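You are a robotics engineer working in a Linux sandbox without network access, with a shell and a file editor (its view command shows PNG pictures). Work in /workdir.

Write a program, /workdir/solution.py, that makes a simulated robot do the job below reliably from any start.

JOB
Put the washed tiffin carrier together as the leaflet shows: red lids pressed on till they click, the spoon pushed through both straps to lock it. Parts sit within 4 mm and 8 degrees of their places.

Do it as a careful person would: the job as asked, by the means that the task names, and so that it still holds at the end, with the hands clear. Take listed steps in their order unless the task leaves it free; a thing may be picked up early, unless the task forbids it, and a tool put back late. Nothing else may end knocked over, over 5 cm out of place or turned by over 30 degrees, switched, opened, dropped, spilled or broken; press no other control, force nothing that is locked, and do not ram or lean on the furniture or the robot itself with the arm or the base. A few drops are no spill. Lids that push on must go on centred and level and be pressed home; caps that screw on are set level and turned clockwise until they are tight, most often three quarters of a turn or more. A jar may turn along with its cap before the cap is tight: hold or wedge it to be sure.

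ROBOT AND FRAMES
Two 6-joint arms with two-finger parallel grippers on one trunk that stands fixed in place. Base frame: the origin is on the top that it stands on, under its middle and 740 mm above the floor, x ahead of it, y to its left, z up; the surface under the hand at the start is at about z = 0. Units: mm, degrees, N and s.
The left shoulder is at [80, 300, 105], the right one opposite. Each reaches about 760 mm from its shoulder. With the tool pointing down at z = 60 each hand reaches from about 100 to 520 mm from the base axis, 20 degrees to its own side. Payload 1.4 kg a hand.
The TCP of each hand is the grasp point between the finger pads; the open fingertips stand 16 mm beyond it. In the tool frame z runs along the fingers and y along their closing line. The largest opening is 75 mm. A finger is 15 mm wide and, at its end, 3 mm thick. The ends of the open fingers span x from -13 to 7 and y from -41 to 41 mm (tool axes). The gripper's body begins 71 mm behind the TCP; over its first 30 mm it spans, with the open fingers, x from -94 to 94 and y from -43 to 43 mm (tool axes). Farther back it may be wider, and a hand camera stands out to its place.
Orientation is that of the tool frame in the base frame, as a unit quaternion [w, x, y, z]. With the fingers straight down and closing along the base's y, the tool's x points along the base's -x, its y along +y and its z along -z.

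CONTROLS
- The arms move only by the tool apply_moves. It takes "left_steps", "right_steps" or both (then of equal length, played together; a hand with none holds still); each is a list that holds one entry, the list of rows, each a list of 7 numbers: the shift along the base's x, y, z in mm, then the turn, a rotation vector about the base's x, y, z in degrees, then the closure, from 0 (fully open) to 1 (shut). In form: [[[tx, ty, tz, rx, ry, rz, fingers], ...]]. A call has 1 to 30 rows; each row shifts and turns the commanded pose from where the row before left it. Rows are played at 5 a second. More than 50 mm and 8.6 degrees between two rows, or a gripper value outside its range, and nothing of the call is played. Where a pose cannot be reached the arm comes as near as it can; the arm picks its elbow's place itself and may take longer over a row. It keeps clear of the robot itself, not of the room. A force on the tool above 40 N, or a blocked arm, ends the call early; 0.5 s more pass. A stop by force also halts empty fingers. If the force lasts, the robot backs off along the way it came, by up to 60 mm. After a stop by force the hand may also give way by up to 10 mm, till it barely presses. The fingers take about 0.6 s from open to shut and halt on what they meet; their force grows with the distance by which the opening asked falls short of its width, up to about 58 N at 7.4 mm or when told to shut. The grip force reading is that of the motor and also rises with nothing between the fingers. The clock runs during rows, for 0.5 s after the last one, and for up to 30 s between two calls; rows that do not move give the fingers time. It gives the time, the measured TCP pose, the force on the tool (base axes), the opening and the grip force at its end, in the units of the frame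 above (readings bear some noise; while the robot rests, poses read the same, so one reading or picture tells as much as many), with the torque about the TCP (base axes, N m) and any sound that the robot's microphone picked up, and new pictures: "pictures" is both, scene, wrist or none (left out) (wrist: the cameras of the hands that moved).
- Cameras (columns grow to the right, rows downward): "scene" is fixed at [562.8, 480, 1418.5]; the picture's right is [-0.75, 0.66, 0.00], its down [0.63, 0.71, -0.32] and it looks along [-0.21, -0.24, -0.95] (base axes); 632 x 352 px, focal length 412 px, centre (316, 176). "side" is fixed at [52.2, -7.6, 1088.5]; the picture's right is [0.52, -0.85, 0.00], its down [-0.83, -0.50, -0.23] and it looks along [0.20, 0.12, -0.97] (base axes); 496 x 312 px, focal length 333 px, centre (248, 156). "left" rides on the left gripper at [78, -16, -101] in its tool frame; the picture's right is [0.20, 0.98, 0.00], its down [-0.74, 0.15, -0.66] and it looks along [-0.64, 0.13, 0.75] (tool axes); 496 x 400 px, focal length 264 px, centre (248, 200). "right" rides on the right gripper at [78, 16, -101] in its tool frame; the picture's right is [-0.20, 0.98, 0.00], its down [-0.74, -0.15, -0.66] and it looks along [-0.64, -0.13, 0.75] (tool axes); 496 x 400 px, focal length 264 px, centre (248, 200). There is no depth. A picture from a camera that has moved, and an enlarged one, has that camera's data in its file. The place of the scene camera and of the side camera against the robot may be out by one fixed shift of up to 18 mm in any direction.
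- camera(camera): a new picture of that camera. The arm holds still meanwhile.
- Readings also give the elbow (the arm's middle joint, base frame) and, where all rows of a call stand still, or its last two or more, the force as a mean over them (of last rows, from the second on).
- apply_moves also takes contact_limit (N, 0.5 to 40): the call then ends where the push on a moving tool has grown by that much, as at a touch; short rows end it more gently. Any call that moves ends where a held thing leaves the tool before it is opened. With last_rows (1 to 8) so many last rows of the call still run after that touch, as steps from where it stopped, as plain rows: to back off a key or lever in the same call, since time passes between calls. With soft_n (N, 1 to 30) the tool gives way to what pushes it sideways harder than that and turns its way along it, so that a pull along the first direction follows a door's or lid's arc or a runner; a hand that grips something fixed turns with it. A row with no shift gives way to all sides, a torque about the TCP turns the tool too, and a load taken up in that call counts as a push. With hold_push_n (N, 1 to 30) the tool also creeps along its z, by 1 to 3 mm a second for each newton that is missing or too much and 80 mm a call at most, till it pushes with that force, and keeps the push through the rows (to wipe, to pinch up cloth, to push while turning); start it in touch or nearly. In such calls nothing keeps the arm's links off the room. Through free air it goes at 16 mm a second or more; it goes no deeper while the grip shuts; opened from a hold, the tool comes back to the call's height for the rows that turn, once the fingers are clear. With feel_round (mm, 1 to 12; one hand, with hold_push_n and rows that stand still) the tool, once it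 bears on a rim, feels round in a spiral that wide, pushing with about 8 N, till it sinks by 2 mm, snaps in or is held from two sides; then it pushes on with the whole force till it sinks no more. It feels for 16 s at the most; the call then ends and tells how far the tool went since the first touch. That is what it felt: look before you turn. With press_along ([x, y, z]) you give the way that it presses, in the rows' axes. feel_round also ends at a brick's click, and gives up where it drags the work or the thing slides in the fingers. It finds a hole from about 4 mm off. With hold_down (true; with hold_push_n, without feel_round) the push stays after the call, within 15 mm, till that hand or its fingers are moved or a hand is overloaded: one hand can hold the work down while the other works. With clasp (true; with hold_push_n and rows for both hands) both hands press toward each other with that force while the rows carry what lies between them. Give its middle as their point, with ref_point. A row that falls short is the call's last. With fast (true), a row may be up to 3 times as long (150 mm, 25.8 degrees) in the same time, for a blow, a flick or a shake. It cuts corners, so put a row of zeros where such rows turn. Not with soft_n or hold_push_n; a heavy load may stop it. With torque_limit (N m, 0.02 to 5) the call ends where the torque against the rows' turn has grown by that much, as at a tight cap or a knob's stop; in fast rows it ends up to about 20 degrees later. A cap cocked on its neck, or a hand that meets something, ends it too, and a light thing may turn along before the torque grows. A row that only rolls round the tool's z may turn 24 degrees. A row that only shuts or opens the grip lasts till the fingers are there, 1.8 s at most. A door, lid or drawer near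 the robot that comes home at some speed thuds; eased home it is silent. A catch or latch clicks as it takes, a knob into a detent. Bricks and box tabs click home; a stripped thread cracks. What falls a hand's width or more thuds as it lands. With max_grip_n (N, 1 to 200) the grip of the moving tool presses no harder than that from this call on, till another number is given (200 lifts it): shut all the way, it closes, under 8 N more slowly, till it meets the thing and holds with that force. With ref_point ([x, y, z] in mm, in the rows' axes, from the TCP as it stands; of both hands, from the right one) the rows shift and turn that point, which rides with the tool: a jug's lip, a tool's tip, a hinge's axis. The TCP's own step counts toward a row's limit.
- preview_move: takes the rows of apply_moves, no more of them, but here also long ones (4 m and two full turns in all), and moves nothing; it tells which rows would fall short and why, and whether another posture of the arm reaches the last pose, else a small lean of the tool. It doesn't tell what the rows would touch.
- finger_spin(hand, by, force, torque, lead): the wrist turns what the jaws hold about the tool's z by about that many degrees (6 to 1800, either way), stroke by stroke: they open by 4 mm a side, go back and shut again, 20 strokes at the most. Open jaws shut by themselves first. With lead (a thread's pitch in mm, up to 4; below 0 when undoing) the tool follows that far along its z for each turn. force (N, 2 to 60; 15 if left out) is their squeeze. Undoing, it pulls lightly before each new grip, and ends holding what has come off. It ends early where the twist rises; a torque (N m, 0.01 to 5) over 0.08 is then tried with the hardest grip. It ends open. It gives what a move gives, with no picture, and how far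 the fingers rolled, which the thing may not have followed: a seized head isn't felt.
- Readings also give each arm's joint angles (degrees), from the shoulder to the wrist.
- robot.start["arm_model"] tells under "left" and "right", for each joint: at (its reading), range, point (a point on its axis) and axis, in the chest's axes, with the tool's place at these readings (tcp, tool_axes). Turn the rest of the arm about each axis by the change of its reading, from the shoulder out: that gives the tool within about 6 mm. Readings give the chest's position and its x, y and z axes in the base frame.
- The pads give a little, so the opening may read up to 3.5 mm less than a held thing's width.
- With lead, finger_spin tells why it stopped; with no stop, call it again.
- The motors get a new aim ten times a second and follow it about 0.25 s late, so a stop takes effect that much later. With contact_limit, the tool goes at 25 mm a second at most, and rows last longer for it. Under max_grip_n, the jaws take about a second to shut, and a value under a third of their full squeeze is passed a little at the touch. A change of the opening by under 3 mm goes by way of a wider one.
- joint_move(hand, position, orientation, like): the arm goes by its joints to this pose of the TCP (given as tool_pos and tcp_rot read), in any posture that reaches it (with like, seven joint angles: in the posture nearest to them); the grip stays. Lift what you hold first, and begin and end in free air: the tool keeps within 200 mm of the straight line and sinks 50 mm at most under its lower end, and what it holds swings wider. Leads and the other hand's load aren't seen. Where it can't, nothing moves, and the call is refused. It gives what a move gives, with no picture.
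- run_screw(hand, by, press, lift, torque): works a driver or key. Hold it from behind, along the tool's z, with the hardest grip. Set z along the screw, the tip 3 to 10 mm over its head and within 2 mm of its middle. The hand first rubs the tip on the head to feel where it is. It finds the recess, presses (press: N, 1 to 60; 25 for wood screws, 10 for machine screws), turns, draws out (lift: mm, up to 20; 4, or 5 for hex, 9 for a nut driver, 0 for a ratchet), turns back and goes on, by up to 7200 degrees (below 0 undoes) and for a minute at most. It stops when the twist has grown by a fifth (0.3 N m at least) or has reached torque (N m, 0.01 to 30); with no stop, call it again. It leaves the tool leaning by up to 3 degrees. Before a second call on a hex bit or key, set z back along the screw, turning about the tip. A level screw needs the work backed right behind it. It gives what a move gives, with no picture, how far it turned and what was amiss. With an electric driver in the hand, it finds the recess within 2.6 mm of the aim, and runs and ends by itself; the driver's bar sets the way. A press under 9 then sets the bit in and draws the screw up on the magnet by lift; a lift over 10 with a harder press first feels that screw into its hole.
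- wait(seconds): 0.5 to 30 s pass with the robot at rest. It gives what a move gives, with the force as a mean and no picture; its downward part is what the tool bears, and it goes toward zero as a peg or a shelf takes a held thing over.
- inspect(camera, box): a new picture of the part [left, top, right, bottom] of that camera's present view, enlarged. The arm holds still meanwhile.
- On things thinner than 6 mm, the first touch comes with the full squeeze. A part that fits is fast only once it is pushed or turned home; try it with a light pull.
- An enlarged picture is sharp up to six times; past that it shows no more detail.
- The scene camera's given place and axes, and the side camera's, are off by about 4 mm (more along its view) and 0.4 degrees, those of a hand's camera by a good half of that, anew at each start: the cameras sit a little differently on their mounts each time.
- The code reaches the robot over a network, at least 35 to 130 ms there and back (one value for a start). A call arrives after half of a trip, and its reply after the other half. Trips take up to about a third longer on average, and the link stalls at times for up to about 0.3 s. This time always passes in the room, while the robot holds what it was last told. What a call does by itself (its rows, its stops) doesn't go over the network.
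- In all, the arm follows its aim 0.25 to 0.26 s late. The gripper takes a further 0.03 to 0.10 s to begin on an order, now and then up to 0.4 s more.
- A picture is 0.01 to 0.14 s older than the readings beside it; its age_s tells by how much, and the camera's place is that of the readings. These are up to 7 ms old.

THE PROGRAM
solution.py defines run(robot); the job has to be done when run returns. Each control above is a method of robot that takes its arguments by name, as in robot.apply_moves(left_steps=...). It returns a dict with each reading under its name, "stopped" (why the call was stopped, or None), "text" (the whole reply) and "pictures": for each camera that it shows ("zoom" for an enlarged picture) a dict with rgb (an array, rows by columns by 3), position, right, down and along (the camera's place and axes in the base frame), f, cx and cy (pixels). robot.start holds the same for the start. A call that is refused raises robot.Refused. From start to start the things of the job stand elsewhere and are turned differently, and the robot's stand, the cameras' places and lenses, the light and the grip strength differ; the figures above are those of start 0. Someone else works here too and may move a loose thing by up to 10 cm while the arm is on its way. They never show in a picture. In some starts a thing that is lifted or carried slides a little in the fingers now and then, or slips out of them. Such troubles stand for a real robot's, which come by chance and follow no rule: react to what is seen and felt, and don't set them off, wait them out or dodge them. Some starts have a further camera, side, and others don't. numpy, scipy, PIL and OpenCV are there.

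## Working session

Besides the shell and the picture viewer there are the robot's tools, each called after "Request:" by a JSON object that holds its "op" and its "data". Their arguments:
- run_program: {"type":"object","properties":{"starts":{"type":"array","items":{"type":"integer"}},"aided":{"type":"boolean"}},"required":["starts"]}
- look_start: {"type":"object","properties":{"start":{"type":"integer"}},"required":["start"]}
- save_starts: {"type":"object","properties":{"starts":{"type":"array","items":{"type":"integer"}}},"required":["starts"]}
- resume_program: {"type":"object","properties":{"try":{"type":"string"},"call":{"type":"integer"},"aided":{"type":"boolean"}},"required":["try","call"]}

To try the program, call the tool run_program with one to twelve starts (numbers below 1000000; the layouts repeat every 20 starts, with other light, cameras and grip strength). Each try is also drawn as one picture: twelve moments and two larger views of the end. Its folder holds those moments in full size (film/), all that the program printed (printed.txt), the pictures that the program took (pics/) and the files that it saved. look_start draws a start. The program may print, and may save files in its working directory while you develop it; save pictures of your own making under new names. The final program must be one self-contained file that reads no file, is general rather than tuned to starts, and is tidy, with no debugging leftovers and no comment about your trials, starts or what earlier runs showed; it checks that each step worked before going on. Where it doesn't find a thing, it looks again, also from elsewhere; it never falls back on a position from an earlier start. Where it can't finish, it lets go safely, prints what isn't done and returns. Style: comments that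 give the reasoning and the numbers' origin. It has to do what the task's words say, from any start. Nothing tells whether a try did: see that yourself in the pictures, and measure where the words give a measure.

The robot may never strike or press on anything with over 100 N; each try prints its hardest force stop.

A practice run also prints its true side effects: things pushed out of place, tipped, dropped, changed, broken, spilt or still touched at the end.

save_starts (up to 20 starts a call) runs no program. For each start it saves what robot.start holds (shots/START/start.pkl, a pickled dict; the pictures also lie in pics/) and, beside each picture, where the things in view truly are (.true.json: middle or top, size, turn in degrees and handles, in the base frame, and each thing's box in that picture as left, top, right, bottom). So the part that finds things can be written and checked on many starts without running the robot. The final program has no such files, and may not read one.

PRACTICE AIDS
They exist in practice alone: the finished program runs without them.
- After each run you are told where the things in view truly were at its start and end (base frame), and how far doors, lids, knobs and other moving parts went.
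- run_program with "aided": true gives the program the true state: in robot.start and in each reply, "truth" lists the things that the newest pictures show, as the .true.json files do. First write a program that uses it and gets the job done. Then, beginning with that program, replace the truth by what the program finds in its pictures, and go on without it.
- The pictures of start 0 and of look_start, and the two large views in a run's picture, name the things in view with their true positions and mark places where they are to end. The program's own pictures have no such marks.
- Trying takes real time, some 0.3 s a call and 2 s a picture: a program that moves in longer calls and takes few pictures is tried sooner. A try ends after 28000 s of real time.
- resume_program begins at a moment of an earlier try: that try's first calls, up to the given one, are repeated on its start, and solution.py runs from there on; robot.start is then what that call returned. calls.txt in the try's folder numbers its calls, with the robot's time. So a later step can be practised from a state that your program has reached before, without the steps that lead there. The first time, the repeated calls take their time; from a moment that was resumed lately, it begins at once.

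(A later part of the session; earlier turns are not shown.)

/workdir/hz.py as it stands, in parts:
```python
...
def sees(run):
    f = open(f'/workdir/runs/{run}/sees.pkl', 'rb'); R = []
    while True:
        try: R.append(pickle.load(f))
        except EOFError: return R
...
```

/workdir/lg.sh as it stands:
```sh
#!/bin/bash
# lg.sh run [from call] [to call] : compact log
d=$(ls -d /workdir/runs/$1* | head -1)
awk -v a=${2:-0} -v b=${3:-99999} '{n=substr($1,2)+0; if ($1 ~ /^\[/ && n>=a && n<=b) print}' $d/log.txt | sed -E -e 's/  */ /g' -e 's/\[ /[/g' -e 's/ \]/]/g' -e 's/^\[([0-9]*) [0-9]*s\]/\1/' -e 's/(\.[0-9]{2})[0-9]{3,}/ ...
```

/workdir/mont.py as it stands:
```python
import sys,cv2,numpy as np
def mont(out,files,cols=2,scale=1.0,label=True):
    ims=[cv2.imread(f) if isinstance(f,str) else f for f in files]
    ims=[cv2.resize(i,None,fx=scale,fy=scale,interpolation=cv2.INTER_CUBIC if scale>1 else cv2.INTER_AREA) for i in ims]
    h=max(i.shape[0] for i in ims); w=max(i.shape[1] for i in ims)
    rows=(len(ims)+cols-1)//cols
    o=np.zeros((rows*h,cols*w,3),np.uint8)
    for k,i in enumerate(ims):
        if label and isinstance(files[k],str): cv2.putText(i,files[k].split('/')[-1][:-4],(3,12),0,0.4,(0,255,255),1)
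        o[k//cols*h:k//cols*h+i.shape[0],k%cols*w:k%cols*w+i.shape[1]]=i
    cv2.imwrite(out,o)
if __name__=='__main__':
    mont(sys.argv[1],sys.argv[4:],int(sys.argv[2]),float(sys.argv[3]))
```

```bash
cd /workdir && ./lg.sh 020 553 607 | grep -v glide | cut -c1-150; echo; ./lg.sh 020 495 535 | cut -c1-130;  S=1.25 C=3 python3 vs.py 020 562 563 577 578 586 587
```

```text
553 width 1.7
553 PLACE right short divider
555 see 555 short divider: OK 0.91/4/75 [1.9 -0.4 0.5 0. 0.4 0.3] sd [2. 0.6 0.8]
555 way 4 -10 4.16
558 see 558 frame: OK 0.79/1/381 0.79/1/370 [0.3 -0.3 -0. -0. -0.1 -0.2] sd [1. 0.9 0.7]
558 see 558 two-well tin: OK 0.75/1/203 0.76/1/202 [-0. -0.1 -0.1 0.1 0. -0.] sd [0.2 0.4 0.4]
558 see 558 deep tin: OK 0.76/2/468 0.78/2/470 [0. 0.1 0.4 0. 0. -0.1] sd [0.2 0.4 0.4]
558 way 4 -10 4.21
559 watch 1 0.04
562 see 562 short divider: OK 0.90/18/92 0.95/4/94 [0.2 -0.1 4.4 0.1 -6.3 -0.4] sd [1.4 0.2 0.7]
562 see 562 frame: OK 0.77/7/347 0.77/6/351 [0.4 -0.8 1.6 -0. -0.1 -0.] sd [0.8 0.8 0.6]
562 see 562 deep tin: OK 0.79/1/415 0.80/1/415 [0.2 -0.3 0.1 -0. -0.1 -0.] sd [0.2 0.5 0.3]
563 see 563 frame: OK 0.90/7/169 [-0.4 -0. 1.6 0. 0.3 -0.2] sd [0.7 0.8 0.7]
563 see 563 two-well tin: OK 0.83/1/143 0.83/0/151 [0.2 0.3 -0.2 -0. -0.1 -0.] sd [0.4 0.4 0.3]
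563 see 563 deep tin: OK 0.83/3/317 0.84/2/320 [0.1 0. 0.4 0. -0. 0.] sd [0.4 0.3 0.2]
563 see 563 short divider: OK 0.91/37/125 0.91/3/123 [-5.3 0. -1.7 -0. 6. 0.2] sd [1.7 0.4 1.1]
570 see 570 short divider: OK 0.71/4/76 0.72/2/78 [-0. 0.4 -0.4 -0.1 0. 0.] sd [0.4 0.2 0.3]
570 see 570 frame: OK 0.83/37/276 0.82/10/273 [2.9 -2. 1.6 -0.1 0.2 -0.5] sd [0.6 0.6 0.5]
570 see 570 two-well tin: OK 0.80/4/139 0.79/1/138 [0.1 -0.2 -0. -0.1 -0.1 0.6] sd [0.2 0.5 0.3]
570 see 570 deep tin: OK 0.83/5/348 0.83/1/349 [0. -0. 0.5 0.1 0. 0.] sd [0.2 0.3 0.3]
571 see 571 frame: OK 0.89/30/162 0.89/2/162 [-2.6 2.4 0. 0.1 0. -0.1] sd [0.6 0.6 0.1]
571 see 571 two-well tin: OK 0.80/0/133 0.80/0/132 [-0. 0.1 -0. -0. 0. 0.] sd [0.8 0.7 0.1]
571 see 571 deep tin: OK 0.79/3/258 0.80/1/257 [-0.1 -0.3 0.2 0. -0. 0.] sd [0.4 0.3 0.1]
571 see 571 short divider: OK 0.84/6/64 0.99/6/61 [0. 0. -9.9 0. 2.3 -0.] sd [0.6 0.6 0.3]
586 see 586 short divider: OK 0.55/2/86 0.83/5/83 [1.5 -0. 8.8 0. -1.6 0.] sd [4. 0.1 0.3]
586 see 586 frame: OK 0.85/5/349 0.85/1/350 [1.7 0.7 0.3 0. 0. -0.1] sd [0.9 0.9 0.6]
586 see 586 two-well tin: OK 0.78/4/134 0.77/2/133 [0.3 0.1 -0.4 -0.1 -0.1 0.3] sd [0.5 0.6 0.2]
586 see 586 deep tin: OK 0.83/4/378 0.83/2/379 [-0.6 -0.1 -0.1 0.2 -0.1 -0.1] sd [0.4 0.5 0.2]
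587 see 587 frame: OK 0.88/0/171 [-0.1 -0.1 0.1 0. 0. -0.] sd [0.4 0.4 0.1]
587 see 587 two-well tin: OK 0.77/1/140 0.78/0/131 [-0.1 -0.2 0. -0. -0. -0.1] sd [0.4 0.4 0.1]
587 see 587 deep tin: OK 0.81/4/258 0.81/2/256 [-0.2 0.1 0.2 0.1 -0.1 -0.] sd [0.3 0.4 0.1]
587 see 587 short divider: OK 0.88/2/83 [-1.4 0. 0.6 0. -0.5 0.] sd [1.6 0.3 0.8]
587 enter 28.0 0 False [38.43 4.46 2.37 0.13]
590 see 590 short divider: OK 0.74/1/71 0.74/1/74 [0.1 0.2 0. 0. -0. 0.] sd [0.4 0.1 0.2]
590 see 590 frame: OK 0.79/17/316 0.80/6/315 [0.4 -1.5 0.8 0. 0. 0.1] sd [0.4 0.5 0.4]
590 see 590 two-well tin: OK 0.77/28/115 0.77/1/94 [0.4 -2.4 -0.1 0. -0.1 -0.1] sd [0.3 0.4 0.3]
590 see 590 deep tin: OK 0.80/4/372 0.81/1/373 [-0.3 0. 0.3 0.1 -0.1 0.] sd [0.3 0.4 0.2]
591 see 591 frame: OK 0.90/24/157 0.90/1/157 [-1.1 1.9 0. 0. 0. 0.2] sd [0.4 0.5 0.1]
591 see 591 two-well tin: OK 0.80/1/158 0.80/0/159 [0.1 0.4 0. -0. -0. -0.2] sd [0.8 0.7 0.1]
591 see 591 deep tin: OK 0.80/3/250 0.80/2/250 [-0.1 -0.1 0.2 0.1 -0. 0.1] sd [0.4 0.3 0.1]
591 see 591 short divider: OK 0.87/5/74 [-0.7 -0. -0.3 0. -0.1 0.] sd [0.4 0.3 0.3]
606 see 606 short divider: OK 0.74/0/58 0.87/5/51 [3.5 -0. 6. -0. -8.3 -0.] sd [0.3 0.1 0.2]
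606 see 606 frame: OK 0.88/2/312 [0.3 -0.7 -0.1 -0. 0.1 -0.2] sd [0.8 0.8 0.5]
606 see 606 two-well tin: OK 0.76/2/142 0.76/1/141 [-0.2 -0.4 -0.2 0. -0.1 0.3] sd [0.5 0.6 0.3]
606 see 606 deep tin: OK 0.84/1/368 0.84/1/369 [0.3 -0.1 -0.2 0.1 0. -0.1] sd [0.5 0.5 0.3]
607 see 607 frame: OK 0.90/1/166 [-0.1 0.1 0. 0. 0. 0.2] sd [0.4 0.4 0.1]
607 see 607 two-well tin: OK 0.82/2/160 0.81/0/161 [0.2 0.4 -0.1 -0. -0. -0.2] sd [0.4 0.4 0.1]
607 see 607 deep tin: OK 0.81/1/261 0.82/0/260 [-0. 0.1 0.1 0. -0. 0.1] sd [0.3 0.4 0.1]
607 see 607 short divider: OK 0.90/70/64 1.00/9/56 [0.3 -0. -11.1 0. 10.5 -0.] sd [1.6 0.3 0.9]
607 enter 28.0 1 False [20.48 5.36 2.58 0.07]

495 glide l z=96.8 miss [-0.8 0.6 -0.] 0.5 F [0. -0. -2.] 
495 width 1.7
495 PLACE left long divider
497 see 497 long divider: OK 0.92/12/76 0.96/11/74 [3. 1.1 -1.4 1.7 -0.9 0.3] sd [2. 0.6 1.3]
497 way 3 0 -2.59
500 see 500 frame: OK 0.86/3/255 [0.5 1. 0.3 0.1 -0.1 0.2] sd [0.8 0.8 0.6]
500 see 500 deep tin: OK 0.81/12/341 0.79/3/343 [-0.6 -0.6 0.7 -0.3 -0.2 -0.5] sd [0.7 0.6 0.4]
500 way 3 0 -2.33
502 watch 17 0.62
505 see 505 frame: OK 0.94/8/227 [1.5 0.5 -0.6 0.2 -0.1 0.1] sd [0.7 0.7 0.5]
505 see 505 deep tin: OK 0.76/1/521 0.76/1/522 [-0.1 0.2 0.3 -0. -0.1 0.] sd [0.5 0.3 0.4]
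506 see 506 frame: OK 0.83/2/466 0.82/1/464 [0. 0.4 -0.4 0.2 -0.1 -0.1] sd [1. 1. 0.8]
506 see 506 two-well tin: OK 0.78/6/192 0.80/1/189 [-0.3 0.4 -0.4 0.1 -0. -0.1] sd [0.2 0.5 0.3]
506 see 506 deep tin: OK 0.75/2/438 0.77/1/436 [-0.2 0. 0.3 -0. -0. -0.1] sd [0.4 0.4 0.4]
506 see 506 long divider: OK 0.93/2/178 [1.6 0.3 -0.8 -0.1 -0.9 -0.] sd [1.4 0.5 1.2]
507 glide l z=123.4 miss [0.4 -0.4 -0.3] 0.8 F [-4. 0. -3.] 
508 glide l z=101.9 miss [1.7 -1.2 1.6] 0.5 F [6. -1. 2.] 
509 glide l z=80.4 miss [0.8 -0.9 -0.9] 0.2 F [2. -1. 2.] 
511 see 511 frame: OK 0.85/5/260 [-0.6 0.7 0.2 -0. -0.1 -0.1] sd [0.5 0.5 0.5]
511 see 511 two-well tin: OK 0.72/2/134 0.73/1/129 [-0.3 -0.1 0. -0.1 0.1 -0.1] sd [0.3 0.2 0.3]
511 see 511 deep tin: OK 0.75/4/435 0.75/1/437 [-0.1 0.2 0.2 -0.1 -0.2 -0.] sd [0.3 0.2 0.3]
512 see 512 frame: OK 0.78/16/452 0.79/1/449 [0.7 0.2 0.3 -0. 0. 0.] sd [0.2 0.4 0.2]
512 see 512 two-well tin: OK 0.76/3/201 0.76/1/200 [0. 0.2 -0.3 0. 0. -0.] sd [0.2 0.3 0.2]
512 see 512 deep tin: OK 0.76/4/378 0.77/1/377 [0.3 0.1 0.3 -0. 0. -0.] sd [0.2 0.3 0.2]
512 see 512 long divider: OK 0.87/7/170 [-0.9 -0.1 0.3 0.2 0.1 0.1] sd [0.3 0.4 0.4]
513 glide l z=80.5 miss [0.5 0.2 -0.4] 0.3 F [-1. 2. -1.] 
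514 glide l z=80.5 miss [0.1 0.3 -0.6] 0.3 F [-4. 2. -2.] 
515 glide l z=79.3 miss [-0.6 -0.1 -0.2] 0.3 F [2. -0. 2.] 
516 glide l z=78.2 miss [0.5 0.2 -0.1] 0.3 F [2. 1. 1.] 
517 glide l z=77.1 miss [0.9 0.1 -0.6] 0.4 F [-0. 1. 1.] 
518 glide l z=75.9 miss [-0.4 0. 0.1] 0.3 F [0. 0. 2.] 
519 glide l z=74.8 miss [-0.5 -0. -0.3] 0.3 F [1. 0. 2.] 
520 glide l z=73.6 miss [-0.3 0. 0.3] 0.3 F [1. -0. 1.] 
521 glide l z=72.5 miss [0.6 -0.5 0.4] 0.4 F [2. -1. 2.] 
523 see 523 frame: OK 0.83/1/299 0.84/1/314 [0.5 0.1 0.1 -0. -0. 0.1] sd [0.6 0.6 0.4]
523 see 523 two-well tin: OK 0.74/1/147 0.73/1/146 [-0. 0.2 -0. -0. 0.1 -0.3] sd [0.5 0.5 0.2]
523 see 523 deep tin: OK 0.76/1/423 0.76/1/427 [-0. 0.2 0.1 -0. -0.1 -0.] sd [0.5 0.5 0.2]
524 see 524 frame: OK 0.83/1/419 0.83/0/393 [-0.1 0. -0.1 -0. 0.1 -0.2] sd [0.5 0.5 0.3]
524 see 524 two-well tin: OK 0.81/4/189 0.82/0/185 [-0.2 -0.6 0.1 0. 0. 0.] sd [0.3 0.4 0.3]
524 see 524 deep tin: OK 0.75/4/371 0.74/1/368 [0.1 -0. 0.5 0. 0. -0.] sd [0.3 0.4 0.2]
524 see 524 long divider: OK 0.84/1/119 0.84/0/119 [-0.3 -0. 0.3 0.1 -0.1 0.] sd [0.3 0.4 0.3]
524 enter 26.0 0 False [20.49 0.37 0.6 0.05]
525 glide l z=60.6 miss [0.4 0.4 -0.2] 0.2 F [-0. 0. 2.] 
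527 see 527 frame: OK 0.87/1/313 [0.2 0.3 -0. 0. 0. -0.] sd [0.4 0.4 0.3]
527 see 527 two-well tin: OK 0.77/1/155 0.75/0/156 [0.1 -0.1 -0. -0. 0. -0.] sd [0.3 0.2 0.2]
527 see 527 deep tin: OK 0.75/3/399 0.75/2/399 [-0. 0.2 0.1 0. -0.2 -0.1] sd [0.2 0.2 0.2]
528 see 528 frame: OK 0.82/0/424 0.84/1/404 [0. 0.1 0. -0. 0. -0.1] sd [0.2 0.3 0.2]
528 see 528 two-well tin: OK 0.78/1/191 0.79/0/191 [-0.1 -0.2 -0. 0. 0. -0.] sd [0.2 0.3 0.2]
528 see 528 deep tin: OK 0.75/1/387 0.74/0/386 [-0. -0. 0.2 0. -0. -0.] sd [0.2 0.3 0.2]
528 see 528 long divider: OK 0.76/1/94 0.78/0/98 [-0.2 -0. 0.2 0. -0. -0.] sd [0.3 0.3 0.3]
531 glide l z=126.5 miss [-1.6 1.4 2.1] 0.4 F [1. -0. -2.] 
532 glide l z=156.5 miss [-0.6 0.3 -0.5] 0.3 F [-5. 3. -2.] 
535 see 535 frame: OK 0.78/1/383 0.78/1/384 [-0.1 -0.2 0.1 -0.1 -0.1 -0.] sd [0.7 0.7 0.5]
535 see 535 two-well tin: OK 0.74/2/160 0.77/0/158 [0.2 0.2 -0.1 -0.1 -0. 0.1] sd [0.3 0.4 0.3]
535 see 535 deep tin: OK 0.75/2/517 0.77/0/518 [-0.3 0.2 -0.1 0. -0. -0.1] sd [0.2 0.3 0.3]
535 see 535 long divider: OK 0.89/2/182 [0.4 0.2 0.2 0.1 0.1 -0.] sd [0.4 0.4 0.5]
535 after True [0.18 0.34 0.12 0.02]
535 truth deep grooved tin [352.0, 150.0, 76.0] -91.0 1 [47.0, 106.0] belief [353.17 149.54 51.83] -90.6
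535 truth long divider [353.0, 149.0, 66.0] 90.0 1 [51.0, 80.0] belief [353.17 149.54 51.83] -90.6
535 PUT short divider cpu 15
535 fetch short divider right worth 3.92 wanted left 6.85 [443.74 -178.8 4.] tilt 34.0 [-27.03 0. 35.18]
535 PICK right short divider
```

View /workdir/tmp/a.png

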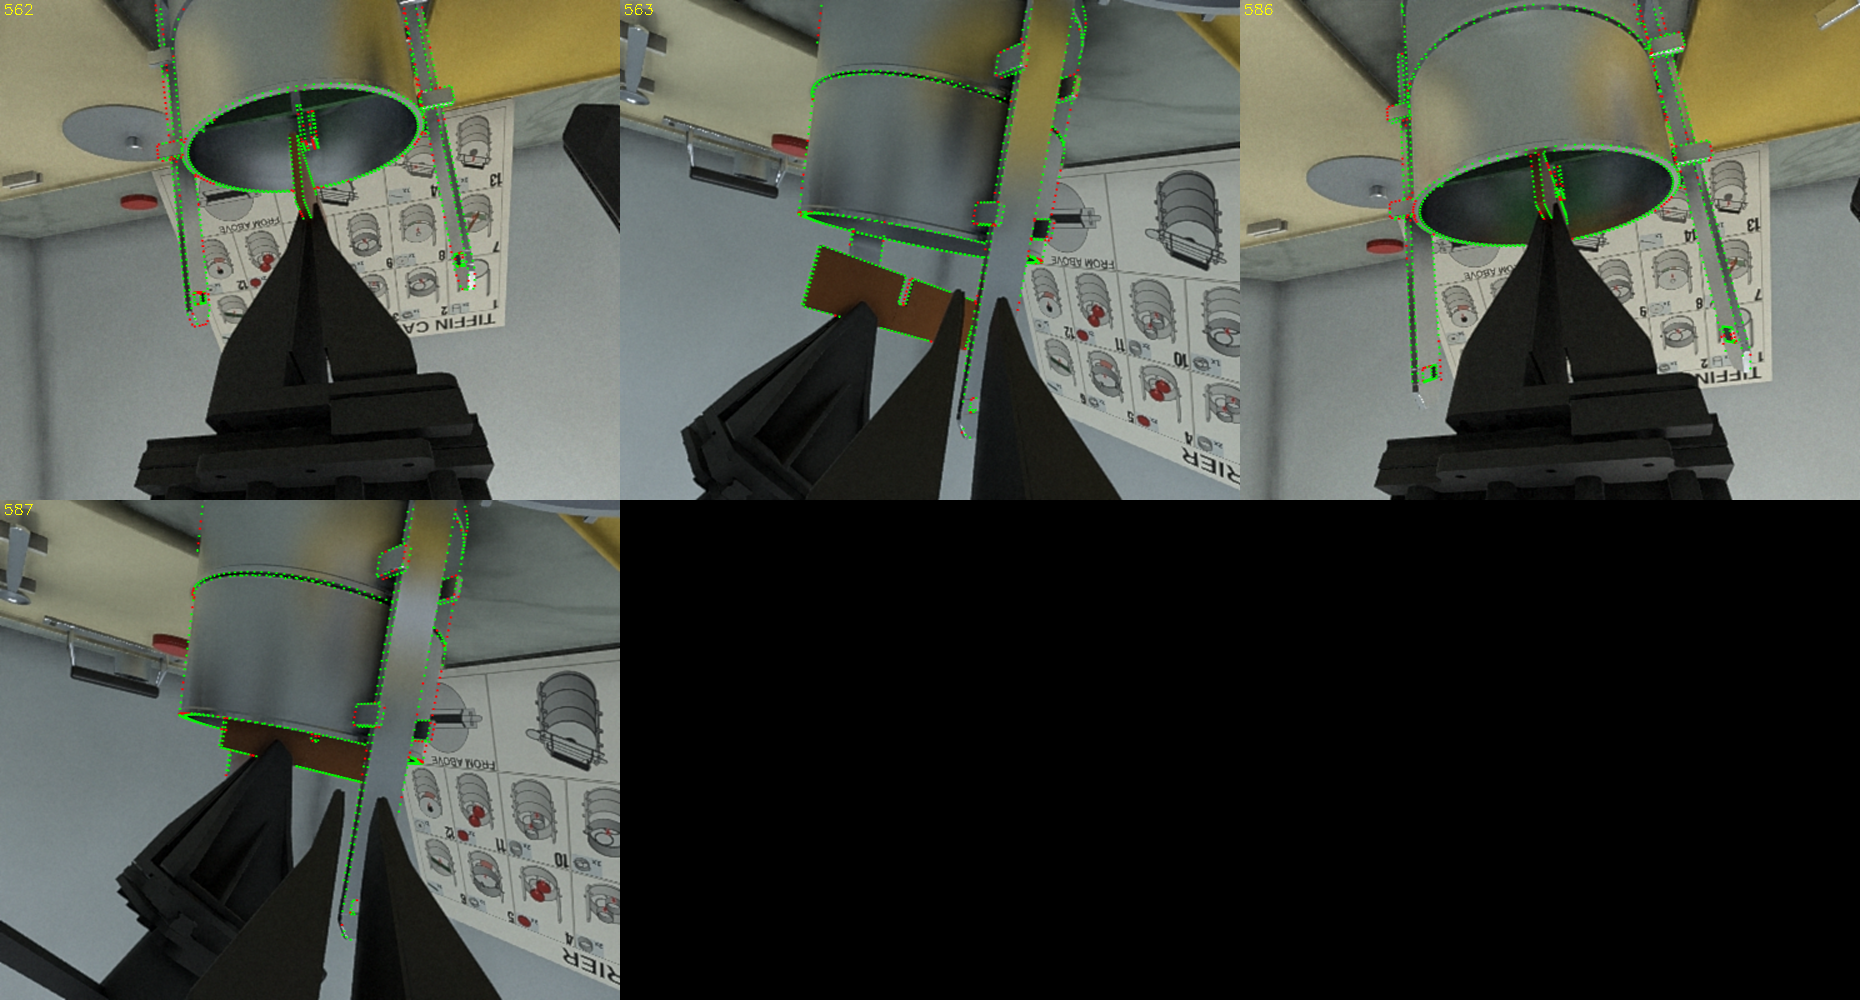

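```bash
cd /workdir && python3 - <<'EOF'
from hz import *
for r in sees('020_start0'):
    if r['kind']=='frame' and 558<=r['n']<=607 and r['cam']=='right': print(r['n'],r['joints']['right'].round(1))
EOF
./lg.sh 020 563 586 | grep glide
```

```text
558 [ 72.6  28.1  53.4  66.  103.1  26.5]
562 [ 69.3  49.4  30.2  79.3 128.4  65.3]
570 [ 65.3  57.3  21.3  82.1 119.2  64.4]
586 [ 66.2  52.7  29.5  78.1 121.8  64.7]
590 [ 65.6  55.7  24.3  81.9 119.7  64.5]
606 [ 65.3  53.6  29.8  78.8 119.6  64. ]
564 glide r z=123.7 miss [-0.2 3.1 3.8] 1.0 F [-0. 3. -0.] 
565 glide r z=123.7 miss [0.2 -2.3 -2.9] 0.7 F [1. 2. 1.] 
566 glide r z=123.7 miss [-1.1 0.7 -2.6] 0.7 F [-3. -6. -2.] 
567 glide r z=103.2 miss [0. 1.3 0.1] 0.5 F [-3. -6. -3.] 
568 glide r z=82.7 miss [-1.3 -1.4 -5.7] 0.9 F [-3. -5. 6.] 
572 glide r z=82.8 miss [4.5 3.5 2.8] 1.4 F [2. 4. 1.] 
573 glide r z=82.8 miss [-3.3 -7.4 2.1] 1.1 F [1. 1. -2.] 
574 glide r z=82.8 miss [-2. -4.8 -7.] 1.6 F [-1. -5. -0.] 
575 glide r z=82.8 miss [0.3 1.3 0.1] 0.3 F [1. 1. 1.] 
576 glide r z=82.8 miss [-2.1 -2.9 -0.9] 0.6 F [-2. -4. -1.] 
577 glide r z=82.8 miss [-2.3 -5.8 -3.1] 1.3 F [-2. -6. -2.] 
578 glide r z=81.6 miss [2.1 4.8 0.8] 1.3 F [2. 6. 0.] 
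579 glide r z=80.5 miss [1.3 3.8 -2.] 0.6 F [3. 6. 1.] 
580 glide r z=79.3 miss [0.3 2.3 0.5] 0.6 F [2. 7. 3.] 
581 glide r z=78.2 miss [0.8 1.5 -0.1] 0.2 F [3. 8. 1.] 
582 glide r z=77.0 miss [0.8 1.9 -0.2] 0.2 F [-1. -1. -1.] 
583 glide r z=75.9 miss [-2. -5. -4.9] 1.1 F [-3. -8. -2.] 
584 glide r z=74.8 miss [-1.4 -3.2 -5.1] 1.0 F [-2. -7. -2.] 
```

```bash
cd /workdir && wc -l src/*.py && cat src/a_geometry.py src/b_shapes0.py
```

```text
   160 src/a_geometry.py
   200 src/b_shapes0.py
   210 src/b_shapes1.py
   231 src/c_vision.py
   101 src/d_kinds.py
    72 src/d_overview.py
   180 src/d_planning0.py
   170 src/d_tracking.py
    80 src/e_arm.py
   275 src/f_cell.py
   217 src/g_finding.py
   434 src/h_handling.py
   101 src/i_job.py
    93 src/z_debug.py
  2524 total
import copy
import functools
import itertools

import cv2
import numpy as np
from scipy.spatial import ConvexHull
from scipy.spatial.transform import Rotation

# ======================================================================================
# Poses (4 x 4 matrices) and the arms' kinematics
# ======================================================================================


def rotation(vector):
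    return Rotation.from_rotvec(np.radians(vector)).as_matrix()


def rotation_vector(matrix):
    return np.degrees(Rotation.from_matrix(matrix[..., :3, :3]).as_rotvec())


def pose(place=(0, 0, 0), turn=(0, 0, 0)):
    """A pose from a place and a rotation vector (or a rotation matrix)."""
    result = np.eye(4)
    result[:3, :3] = turn if np.ndim(turn) == 2 else rotation(turn)
    result[:3, 3] = place
    return result


def upright(x, y, z, yaw=0.0):
    return pose((x, y, z), (0, 0, yaw))


def shifted(frame, shift):
    """The pose moved along the axes of the frame that it is given in."""
    result = frame.copy()
    result[..., :3, 3] += shift
    return result


def nudged(frame, step):
    """The pose after a small step (shift, rotation vector) in its own axes."""
    return frame @ pose(step[:3], step[3:])


def step_between(a, b):
    """The step that nudges pose a into pose b."""
    relative = inverse(a) @ b
    return np.concatenate([relative[:3, 3], rotation_vector(relative)])


def inverse(frame):
    return np.linalg.inv(frame)


def carry(frame, points):
    """Points given in the axes of a pose (or of a stack of poses), in the outer axes."""
    points = np.asarray(points, float)
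    if frame.ndim == 2:
        return points @ frame[:3, :3].T + frame[:3, 3]
    return points @ np.swapaxes(frame[..., :3, :3], -1, -2) + frame[..., None, :3, 3]


def yaw_of(frame):
    return np.degrees(np.arctan2(frame[1, 0], frame[0, 0]))


def lean_of(frame):
    return np.degrees(np.arccos(np.clip(frame[2, 2], -1, 1)))


def wrapped(angle, period=360.0):
    return (angle + period / 2) % period - period / 2


def unit(vectors):
    vectors = np.asarray(vectors, float)
    return vectors / (np.linalg.norm(vectors, axis=-1, keepdims=True) + 1e-12)


def norm(vectors):
    return np.sqrt(np.einsum("...i,...i", vectors, vectors))


SIDE = {"left": 1, "right": -1}
# The arm's measures, read off robot.start["arm_model"] (mm and degrees).
SHOULDER_OFFSET, UPPER_ARM, FOREARM, WRIST_LINK = 20.0, 264.0, 252.2, 74.0
ELBOW_STRAIGHT = 13.76  # the elbow's reading when upper arm and forearm are in line
TCP_FROM_WRIST = np.array([44.1, 0.0, 166.3])  # in the tool's axes, from where joints 5 and 6 cross
JOINT_LOW = np.array([-148, -88, ELBOW_STRAIGHT + 8, -88, 2, -118.0])
JOINT_HIGH = np.array([173, 118, 175, 88, 178, 118.0])
UP = np.array([0.0, 0.0, 1.0])


def arm_foot(side):
    """The point of joint 1's axis at the shoulder's height."""
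    return np.array([60.0, 300.0 * side, 105.0])


def arm_points(side, joints):
    """Shoulder, elbow, joint 4, wrist centre and the tool's pose for joint angles (or a stack)."""
    q = np.radians(np.moveaxis(np.asarray(joints, float), -1, 0))[..., None]
    out = np.cos(q[0]) * [1, 0, 0] + np.sin(-side * q[0]) * [0, 1, 0]
    across = np.cross(UP, out)

    def pitched(angle):
        return np.sin(angle) * out + np.cos(angle) * UP

    link, swing, roll = pitched(q[1] + q[2] + q[3]), side * (q[4] - np.pi / 2), -side * q[5]
    shoulder = arm_foot(side) + SHOULDER_OFFSET * out
    elbow = shoulder + UPPER_ARM * pitched(q[1])
    knuckle = elbow + FOREARM * pitched(q[1] + q[2] - np.radians(ELBOW_STRAIGHT))
    wrist = knuckle + WRIST_LINK * link
    z = np.cos(swing) * link + np.sin(swing) * across
    unrolled = np.cross(across, link)
    x = np.cos(roll) * unrolled + np.sin(roll) * np.cross(z, unrolled)
    tool = np.zeros(z.shape[:-1] + (4, 4))
    tool[..., :3, :3] = np.stack([x, np.cross(z, x), z], axis=-1)
    tool[..., :3, 3] = wrist + tool[..., :3, :3] @ TCP_FROM_WRIST
    tool[..., 3, 3] = 1
    return shoulder, elbow, knuckle, wrist, tool


def tool_pose(side, joints):
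    return arm_points(side, joints)[4]


def joints_for(side, tool):
    """The elbow-up joint angles for a tool pose (or a stack); NaN where it is too far."""
    wrist = tool[..., :3, 3] - tool[..., :3, :3] @ TCP_FROM_WRIST - arm_foot(side)
    out = unit(wrist * [1, 1, 0])
    across = np.cross(UP, out)
    x, z = tool[..., :3, 0], tool[..., :3, 2]
    swing = np.arcsin(np.clip((z * across).sum(-1), -1, 1))
    pitch = np.arctan2((z * out).sum(-1), z[..., 2]) % (2 * np.pi)
    reach = (wrist * out).sum(-1) - SHOULDER_OFFSET - WRIST_LINK * np.sin(pitch)
    rise = wrist[..., 2] - WRIST_LINK * np.cos(pitch)
    cosine = (reach ** 2 + rise ** 2 - UPPER_ARM ** 2 - FOREARM ** 2) / (2 * UPPER_ARM * FOREARM)
    bend = np.where(np.abs(cosine) <= 1, np.arccos(np.clip(cosine, -1, 1)), np.nan)
    q2 = np.arctan2(reach, rise) - np.arctan2(FOREARM * np.sin(bend), UPPER_ARM + FOREARM * np.cos(bend))
    q3 = bend + np.radians(ELBOW_STRAIGHT)
    unrolled = np.cross(across, np.sin(pitch)[..., None] * out + np.cos(pitch)[..., None] * UP)
    roll = np.arctan2((x * np.cross(z, unrolled)).sum(-1), (x * unrolled).sum(-1))
    heading = np.arctan2(out[..., 1], out[..., 0])
    return np.degrees(np.stack([-side * heading, q2, q3, pitch - q2 - q3, np.pi / 2 + side * swing, -side * roll], -1))


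def joint_room(joints):
    """Degrees left to the nearest joint limit; below zero where a pose is out of reach."""
    return np.nan_to_num(np.minimum(joints - JOINT_LOW, JOINT_HIGH - joints).min(axis=-1), nan=-99)


def hand_turn(heading, tilt):
    """The tool's pose at the origin with a level closing line.

    `heading` is the compass direction from the camera to the fingers; a positive `tilt` points the
    fingers that way, which lowers the camera.
    """
    return pose(turn=rotation((0, 0, heading)) @ rotation((0, 180 - tilt, 0)))

# ======================================================================================
# Solids and shapes: what hides things, what a hand may bump into, which edges a part shows
# ======================================================================================


def corners(xs, ys, zs):
    return np.array(list(itertools.product(xs, ys, zs)), float)


def bounds_of(points, margin=0.0):
    return np.array([points.min(axis=0) - margin, points.max(axis=0) + margin])


def segment_gap(points, a, b):
    """Distance from points to the line from a to b."""
    share = ((points - a) * (b - a)).sum(-1) / (((b - a) ** 2).sum(-1) + 1e-9)
    return norm(points - a - np.clip(share, 0, 1)[..., None] * (b - a))


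class Tube:
    """A thin upright wall, closed below if it has a floor and above if it has a roof."""

    def __init__(self, radius, low, high, floor=False, roof=False, at=(0, 0)):
        self.radius, self.low, self.high, self.at = radius, low, high, np.array([*at, 0.0])
        self.levels = [level for level, closed in ((low, floor), (high, roof)) if closed]
        self.bounds = np.array([[-radius, -radius, low], [radius, radius, high]]) + self.at

    def distance(self, points):
        out, z = np.hypot(points[:, 0] - self.at[0], points[:, 1] - self.at[1]) - self.radius, points[:, 2]
        gap = np.hypot(out, z - np.clip(z, self.low, self.high))
        for level in self.levels:
            gap = np.minimum(gap, np.hypot(np.maximum(out, 0), z - level))
        return gap

    def hides(self, points, eye):
        start = points - self.at
        ray = unit(eye - points)
        a = (ray[:, :2] ** 2).sum(1) + 1e-9
        b = (start[:, :2] * ray[:, :2]).sum(1)
        square = b * b - a * ((start[:, :2] ** 2).sum(1) - self.radius ** 2)
        hidden = np.zeros(len(points), bool)
        length = norm(eye - points)
        for sign in (-1, 1):
            reach = (-b + sign * np.sqrt(np.maximum(square, 0))) / a
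            level = start[:, 2] + reach * ray[:, 2]
            hidden |= (square > 0) & (reach > 0.3) & (reach < length) & (level > self.low) & (level < self.high)
        for level in self.levels:
            reach = (level - start[:, 2]) / np.where(np.abs(ray[:, 2]) < 1e-6, 1e-6, ray[:, 2])
            spot = start[:, :2] + reach[:, None] * ray[:, :2]
            hidden |= (reach > 0.3) & (reach < length) & (norm(spot) < self.radius)
        return hidden


class Hull:
    """The convex solid round some corner points, grown by a margin."""

    def __init__(self, points, margin=0.0):
        planes = np.unique(ConvexHull(points).equations.round(6), axis=0)
        self.normals, self.offsets = planes[:, :3], planes[:, 3] - margin
        self.bounds = bounds_of(np.asarray(points, float), margin)

    def distance(self, points):
        """Below zero inside. Outside, the farthest face and the bounds each give a safe estimate."""
        faces = (self.normals @ points.T + self.offsets[:, None]).max(axis=0)
        return np.where(faces > 0, np.maximum(faces, norm(points - np.clip(points, *self.bounds))), faces)

    def hides(self, points, eye):
        near = points @ self.normals.T + self.offsets
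        far = eye @ self.normals.T + self.offsets
        share = near / np.where(np.abs(near - far) < 1e-9, 1e-9, near - far)
        enter = np.where(near > far, share, -np.inf).max(axis=1)
        leave = np.where(near <= far, share, np.inf).min(axis=1)
        return np.maximum(enter, 0) < np.minimum(leave, 1)


class Rod:
    """A round bar with rounded ends."""

    def __init__(self, a, b, radius):
        self.a, self.b, self.radius = np.array(a, float), np.array(b, float), radius
        self.bounds = bounds_of(np.array([self.a, self.b]), radius)

    def distance(self, points):
        return segment_gap(points, self.a, self.b) - self.radius

    def hides(self, points, eye):
        ray, axis, start = unit(eye - points), self.b - self.a, points - self.a
        square = axis - ray * (ray @ axis)[:, None]  # the part of the axis that lies across the ray
        share = np.clip((start * square).sum(1) / ((square ** 2).sum(1) + 1e-9), 0, 1)
        return segment_gap(self.a + share[:, None] * axis, points + 0.1 * self.radius * ray, eye) < self.radius


class Placed:
    """A solid that stands at a pose."""

    def __init__(self, solid, frame):
        self.inner, self.frame, self.back = solid, frame, inverse(frame)
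        self.bounds = bounds_of(carry(frame, corners(*solid.bounds.T)))

    def distance(self, points):
        return self.inner.distance(carry(self.back, points))

    def hides(self, points, eye):
        return self.inner.hides(carry(self.back, points), carry(self.back, eye))


class Shape:
    """Edge points with their tangents and labels, and the solids of a part, in its own axes."""

    def __init__(self, *solids):
        self.points, self.tangents = np.zeros((0, 3)), np.zeros((0, 3))
        self.labels = np.zeros(0, "U8")
        self.solids, self.flanks = list(solids), []

    def _add(self, points, tangents, label):
        self.points = np.vstack([self.points, points])
        self.tangents = np.vstack([self.tangents, tangents])
        self.labels = np.append(self.labels, [label] * len(points))
        return self

    def circle(self, radius, z, label, at=(0, 0), spacing=3.0):
        angle = np.linspace(0, 2 * np.pi, int(2 * np.pi * radius / spacing), endpoint=False)
        ring = np.stack([np.cos(angle), np.sin(angle), 0 * angle], axis=1)
        return self._add(ring * radius + [*at, z], np.cross(UP, ring), label)

    def line(self, *ends, label, spacing=3.0):
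        for a, b in zip(np.array(ends, float), np.array(ends[1:], float)):
            count = max(1, round(norm(b - a) / spacing))
            share = (np.arange(count)[:, None] + 0.5) / count
            self._add(a + share * (b - a), np.tile(unit(b - a), (count, 1)), label)
        return self

    def block(self, xs, ys, zs, label, spacing=3.0, shortest=4.0):
        """A box with those of its edges that are long enough to be seen as lines."""
        for a, b in itertools.combinations(corners(xs, ys, zs), 2):
            if (a != b).sum() == 1 and norm(b - a) >= shortest:
                self.line(a, b, label=label, spacing=spacing)
        return self.box(xs, ys, zs)

    def box(self, xs, ys, zs):
        """A solid box, a trifle small so that it doesn't hide the edges that lie on it."""
        return self.solid(Hull(corners(xs, ys, zs), -0.15))

    def flank(self, a, b, radius, label, spacing=3.0):
        """The two outlines of a round bar from a to b; where they lie depends on the eye."""
        self.flanks.append((np.array(a, float), np.array(b, float), radius, label, spacing))
        return self

    def solid(self, *solids):
        self.solids += solids
        return self

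    def include(self, other, frame=np.eye(4)):
        """Take in the edges and solids of another shape that stands at this pose."""
        self.points = np.vstack([self.points, carry(frame, other.points)])
        self.tangents = np.vstack([self.tangents, other.tangents @ frame[:3, :3].T])
        self.labels = np.append(self.labels, other.labels)
        self.flanks += [(carry(frame, a), carry(frame, b), *rest) for a, b, *rest in other.flanks]
        return self.solid(Placed(other, frame)) if other.solids else self

    def bounds(self):
        return bounds_of(np.vstack([solid.bounds for solid in self.solids]))

    def distance(self, points):
        return functools.reduce(np.minimum, (solid.distance(points) for solid in self.solids))

    def hides(self, points, eye):
        hidden = np.zeros(len(points), bool)
        for solid in self.solids:
            hidden[~hidden] = solid.hides(points[~hidden], eye)
        return hidden

    def edges_seen_from(self, eye):
        seen = Shape()._add(self.points, self.tangents, "")
        seen.labels = self.labels
        for a, b, radius, label, spacing in self.flanks:
            axis = unit(b - a)
            toward = (eye - a) - axis * ((eye - a) @ axis)
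            share = radius / max(norm(toward), 1.01 * radius)
            for side in (-1, 1):
                out = radius * (share * unit(toward) + side * np.sqrt(1 - share ** 2) * np.cross(axis, unit(toward)))
                seen.line(a + out, b + out, label=label, spacing=spacing)
        keep = ~self.hides(seen.points, eye)
        return seen.points[keep], seen.tangents[keep], seen.labels[keep]


def balls_round(solid, slack):
    """Balls (x, y, z, radius) that cover a solid and stand out of it by about `slack`."""
    axes = [np.linspace(low, high, int((high - low) / slack * 1.5) + 2) for low, high in solid.bounds.T]
    grid = np.stack(np.meshgrid(*axes), axis=-1).reshape(-1, 3)
    depth = -solid.distance(grid)
    order = np.argsort(-depth)[:(depth > -slack / 3).sum()]
    grid, depth, balls = grid[order], depth[order], []
    while len(grid):
        balls.append([*grid[0], depth[0] + slack])
        left = norm(grid - grid[0]) > depth[0] + 1.4 * slack
        grid, depth = grid[left], depth[left]
    return np.array(balls)
```

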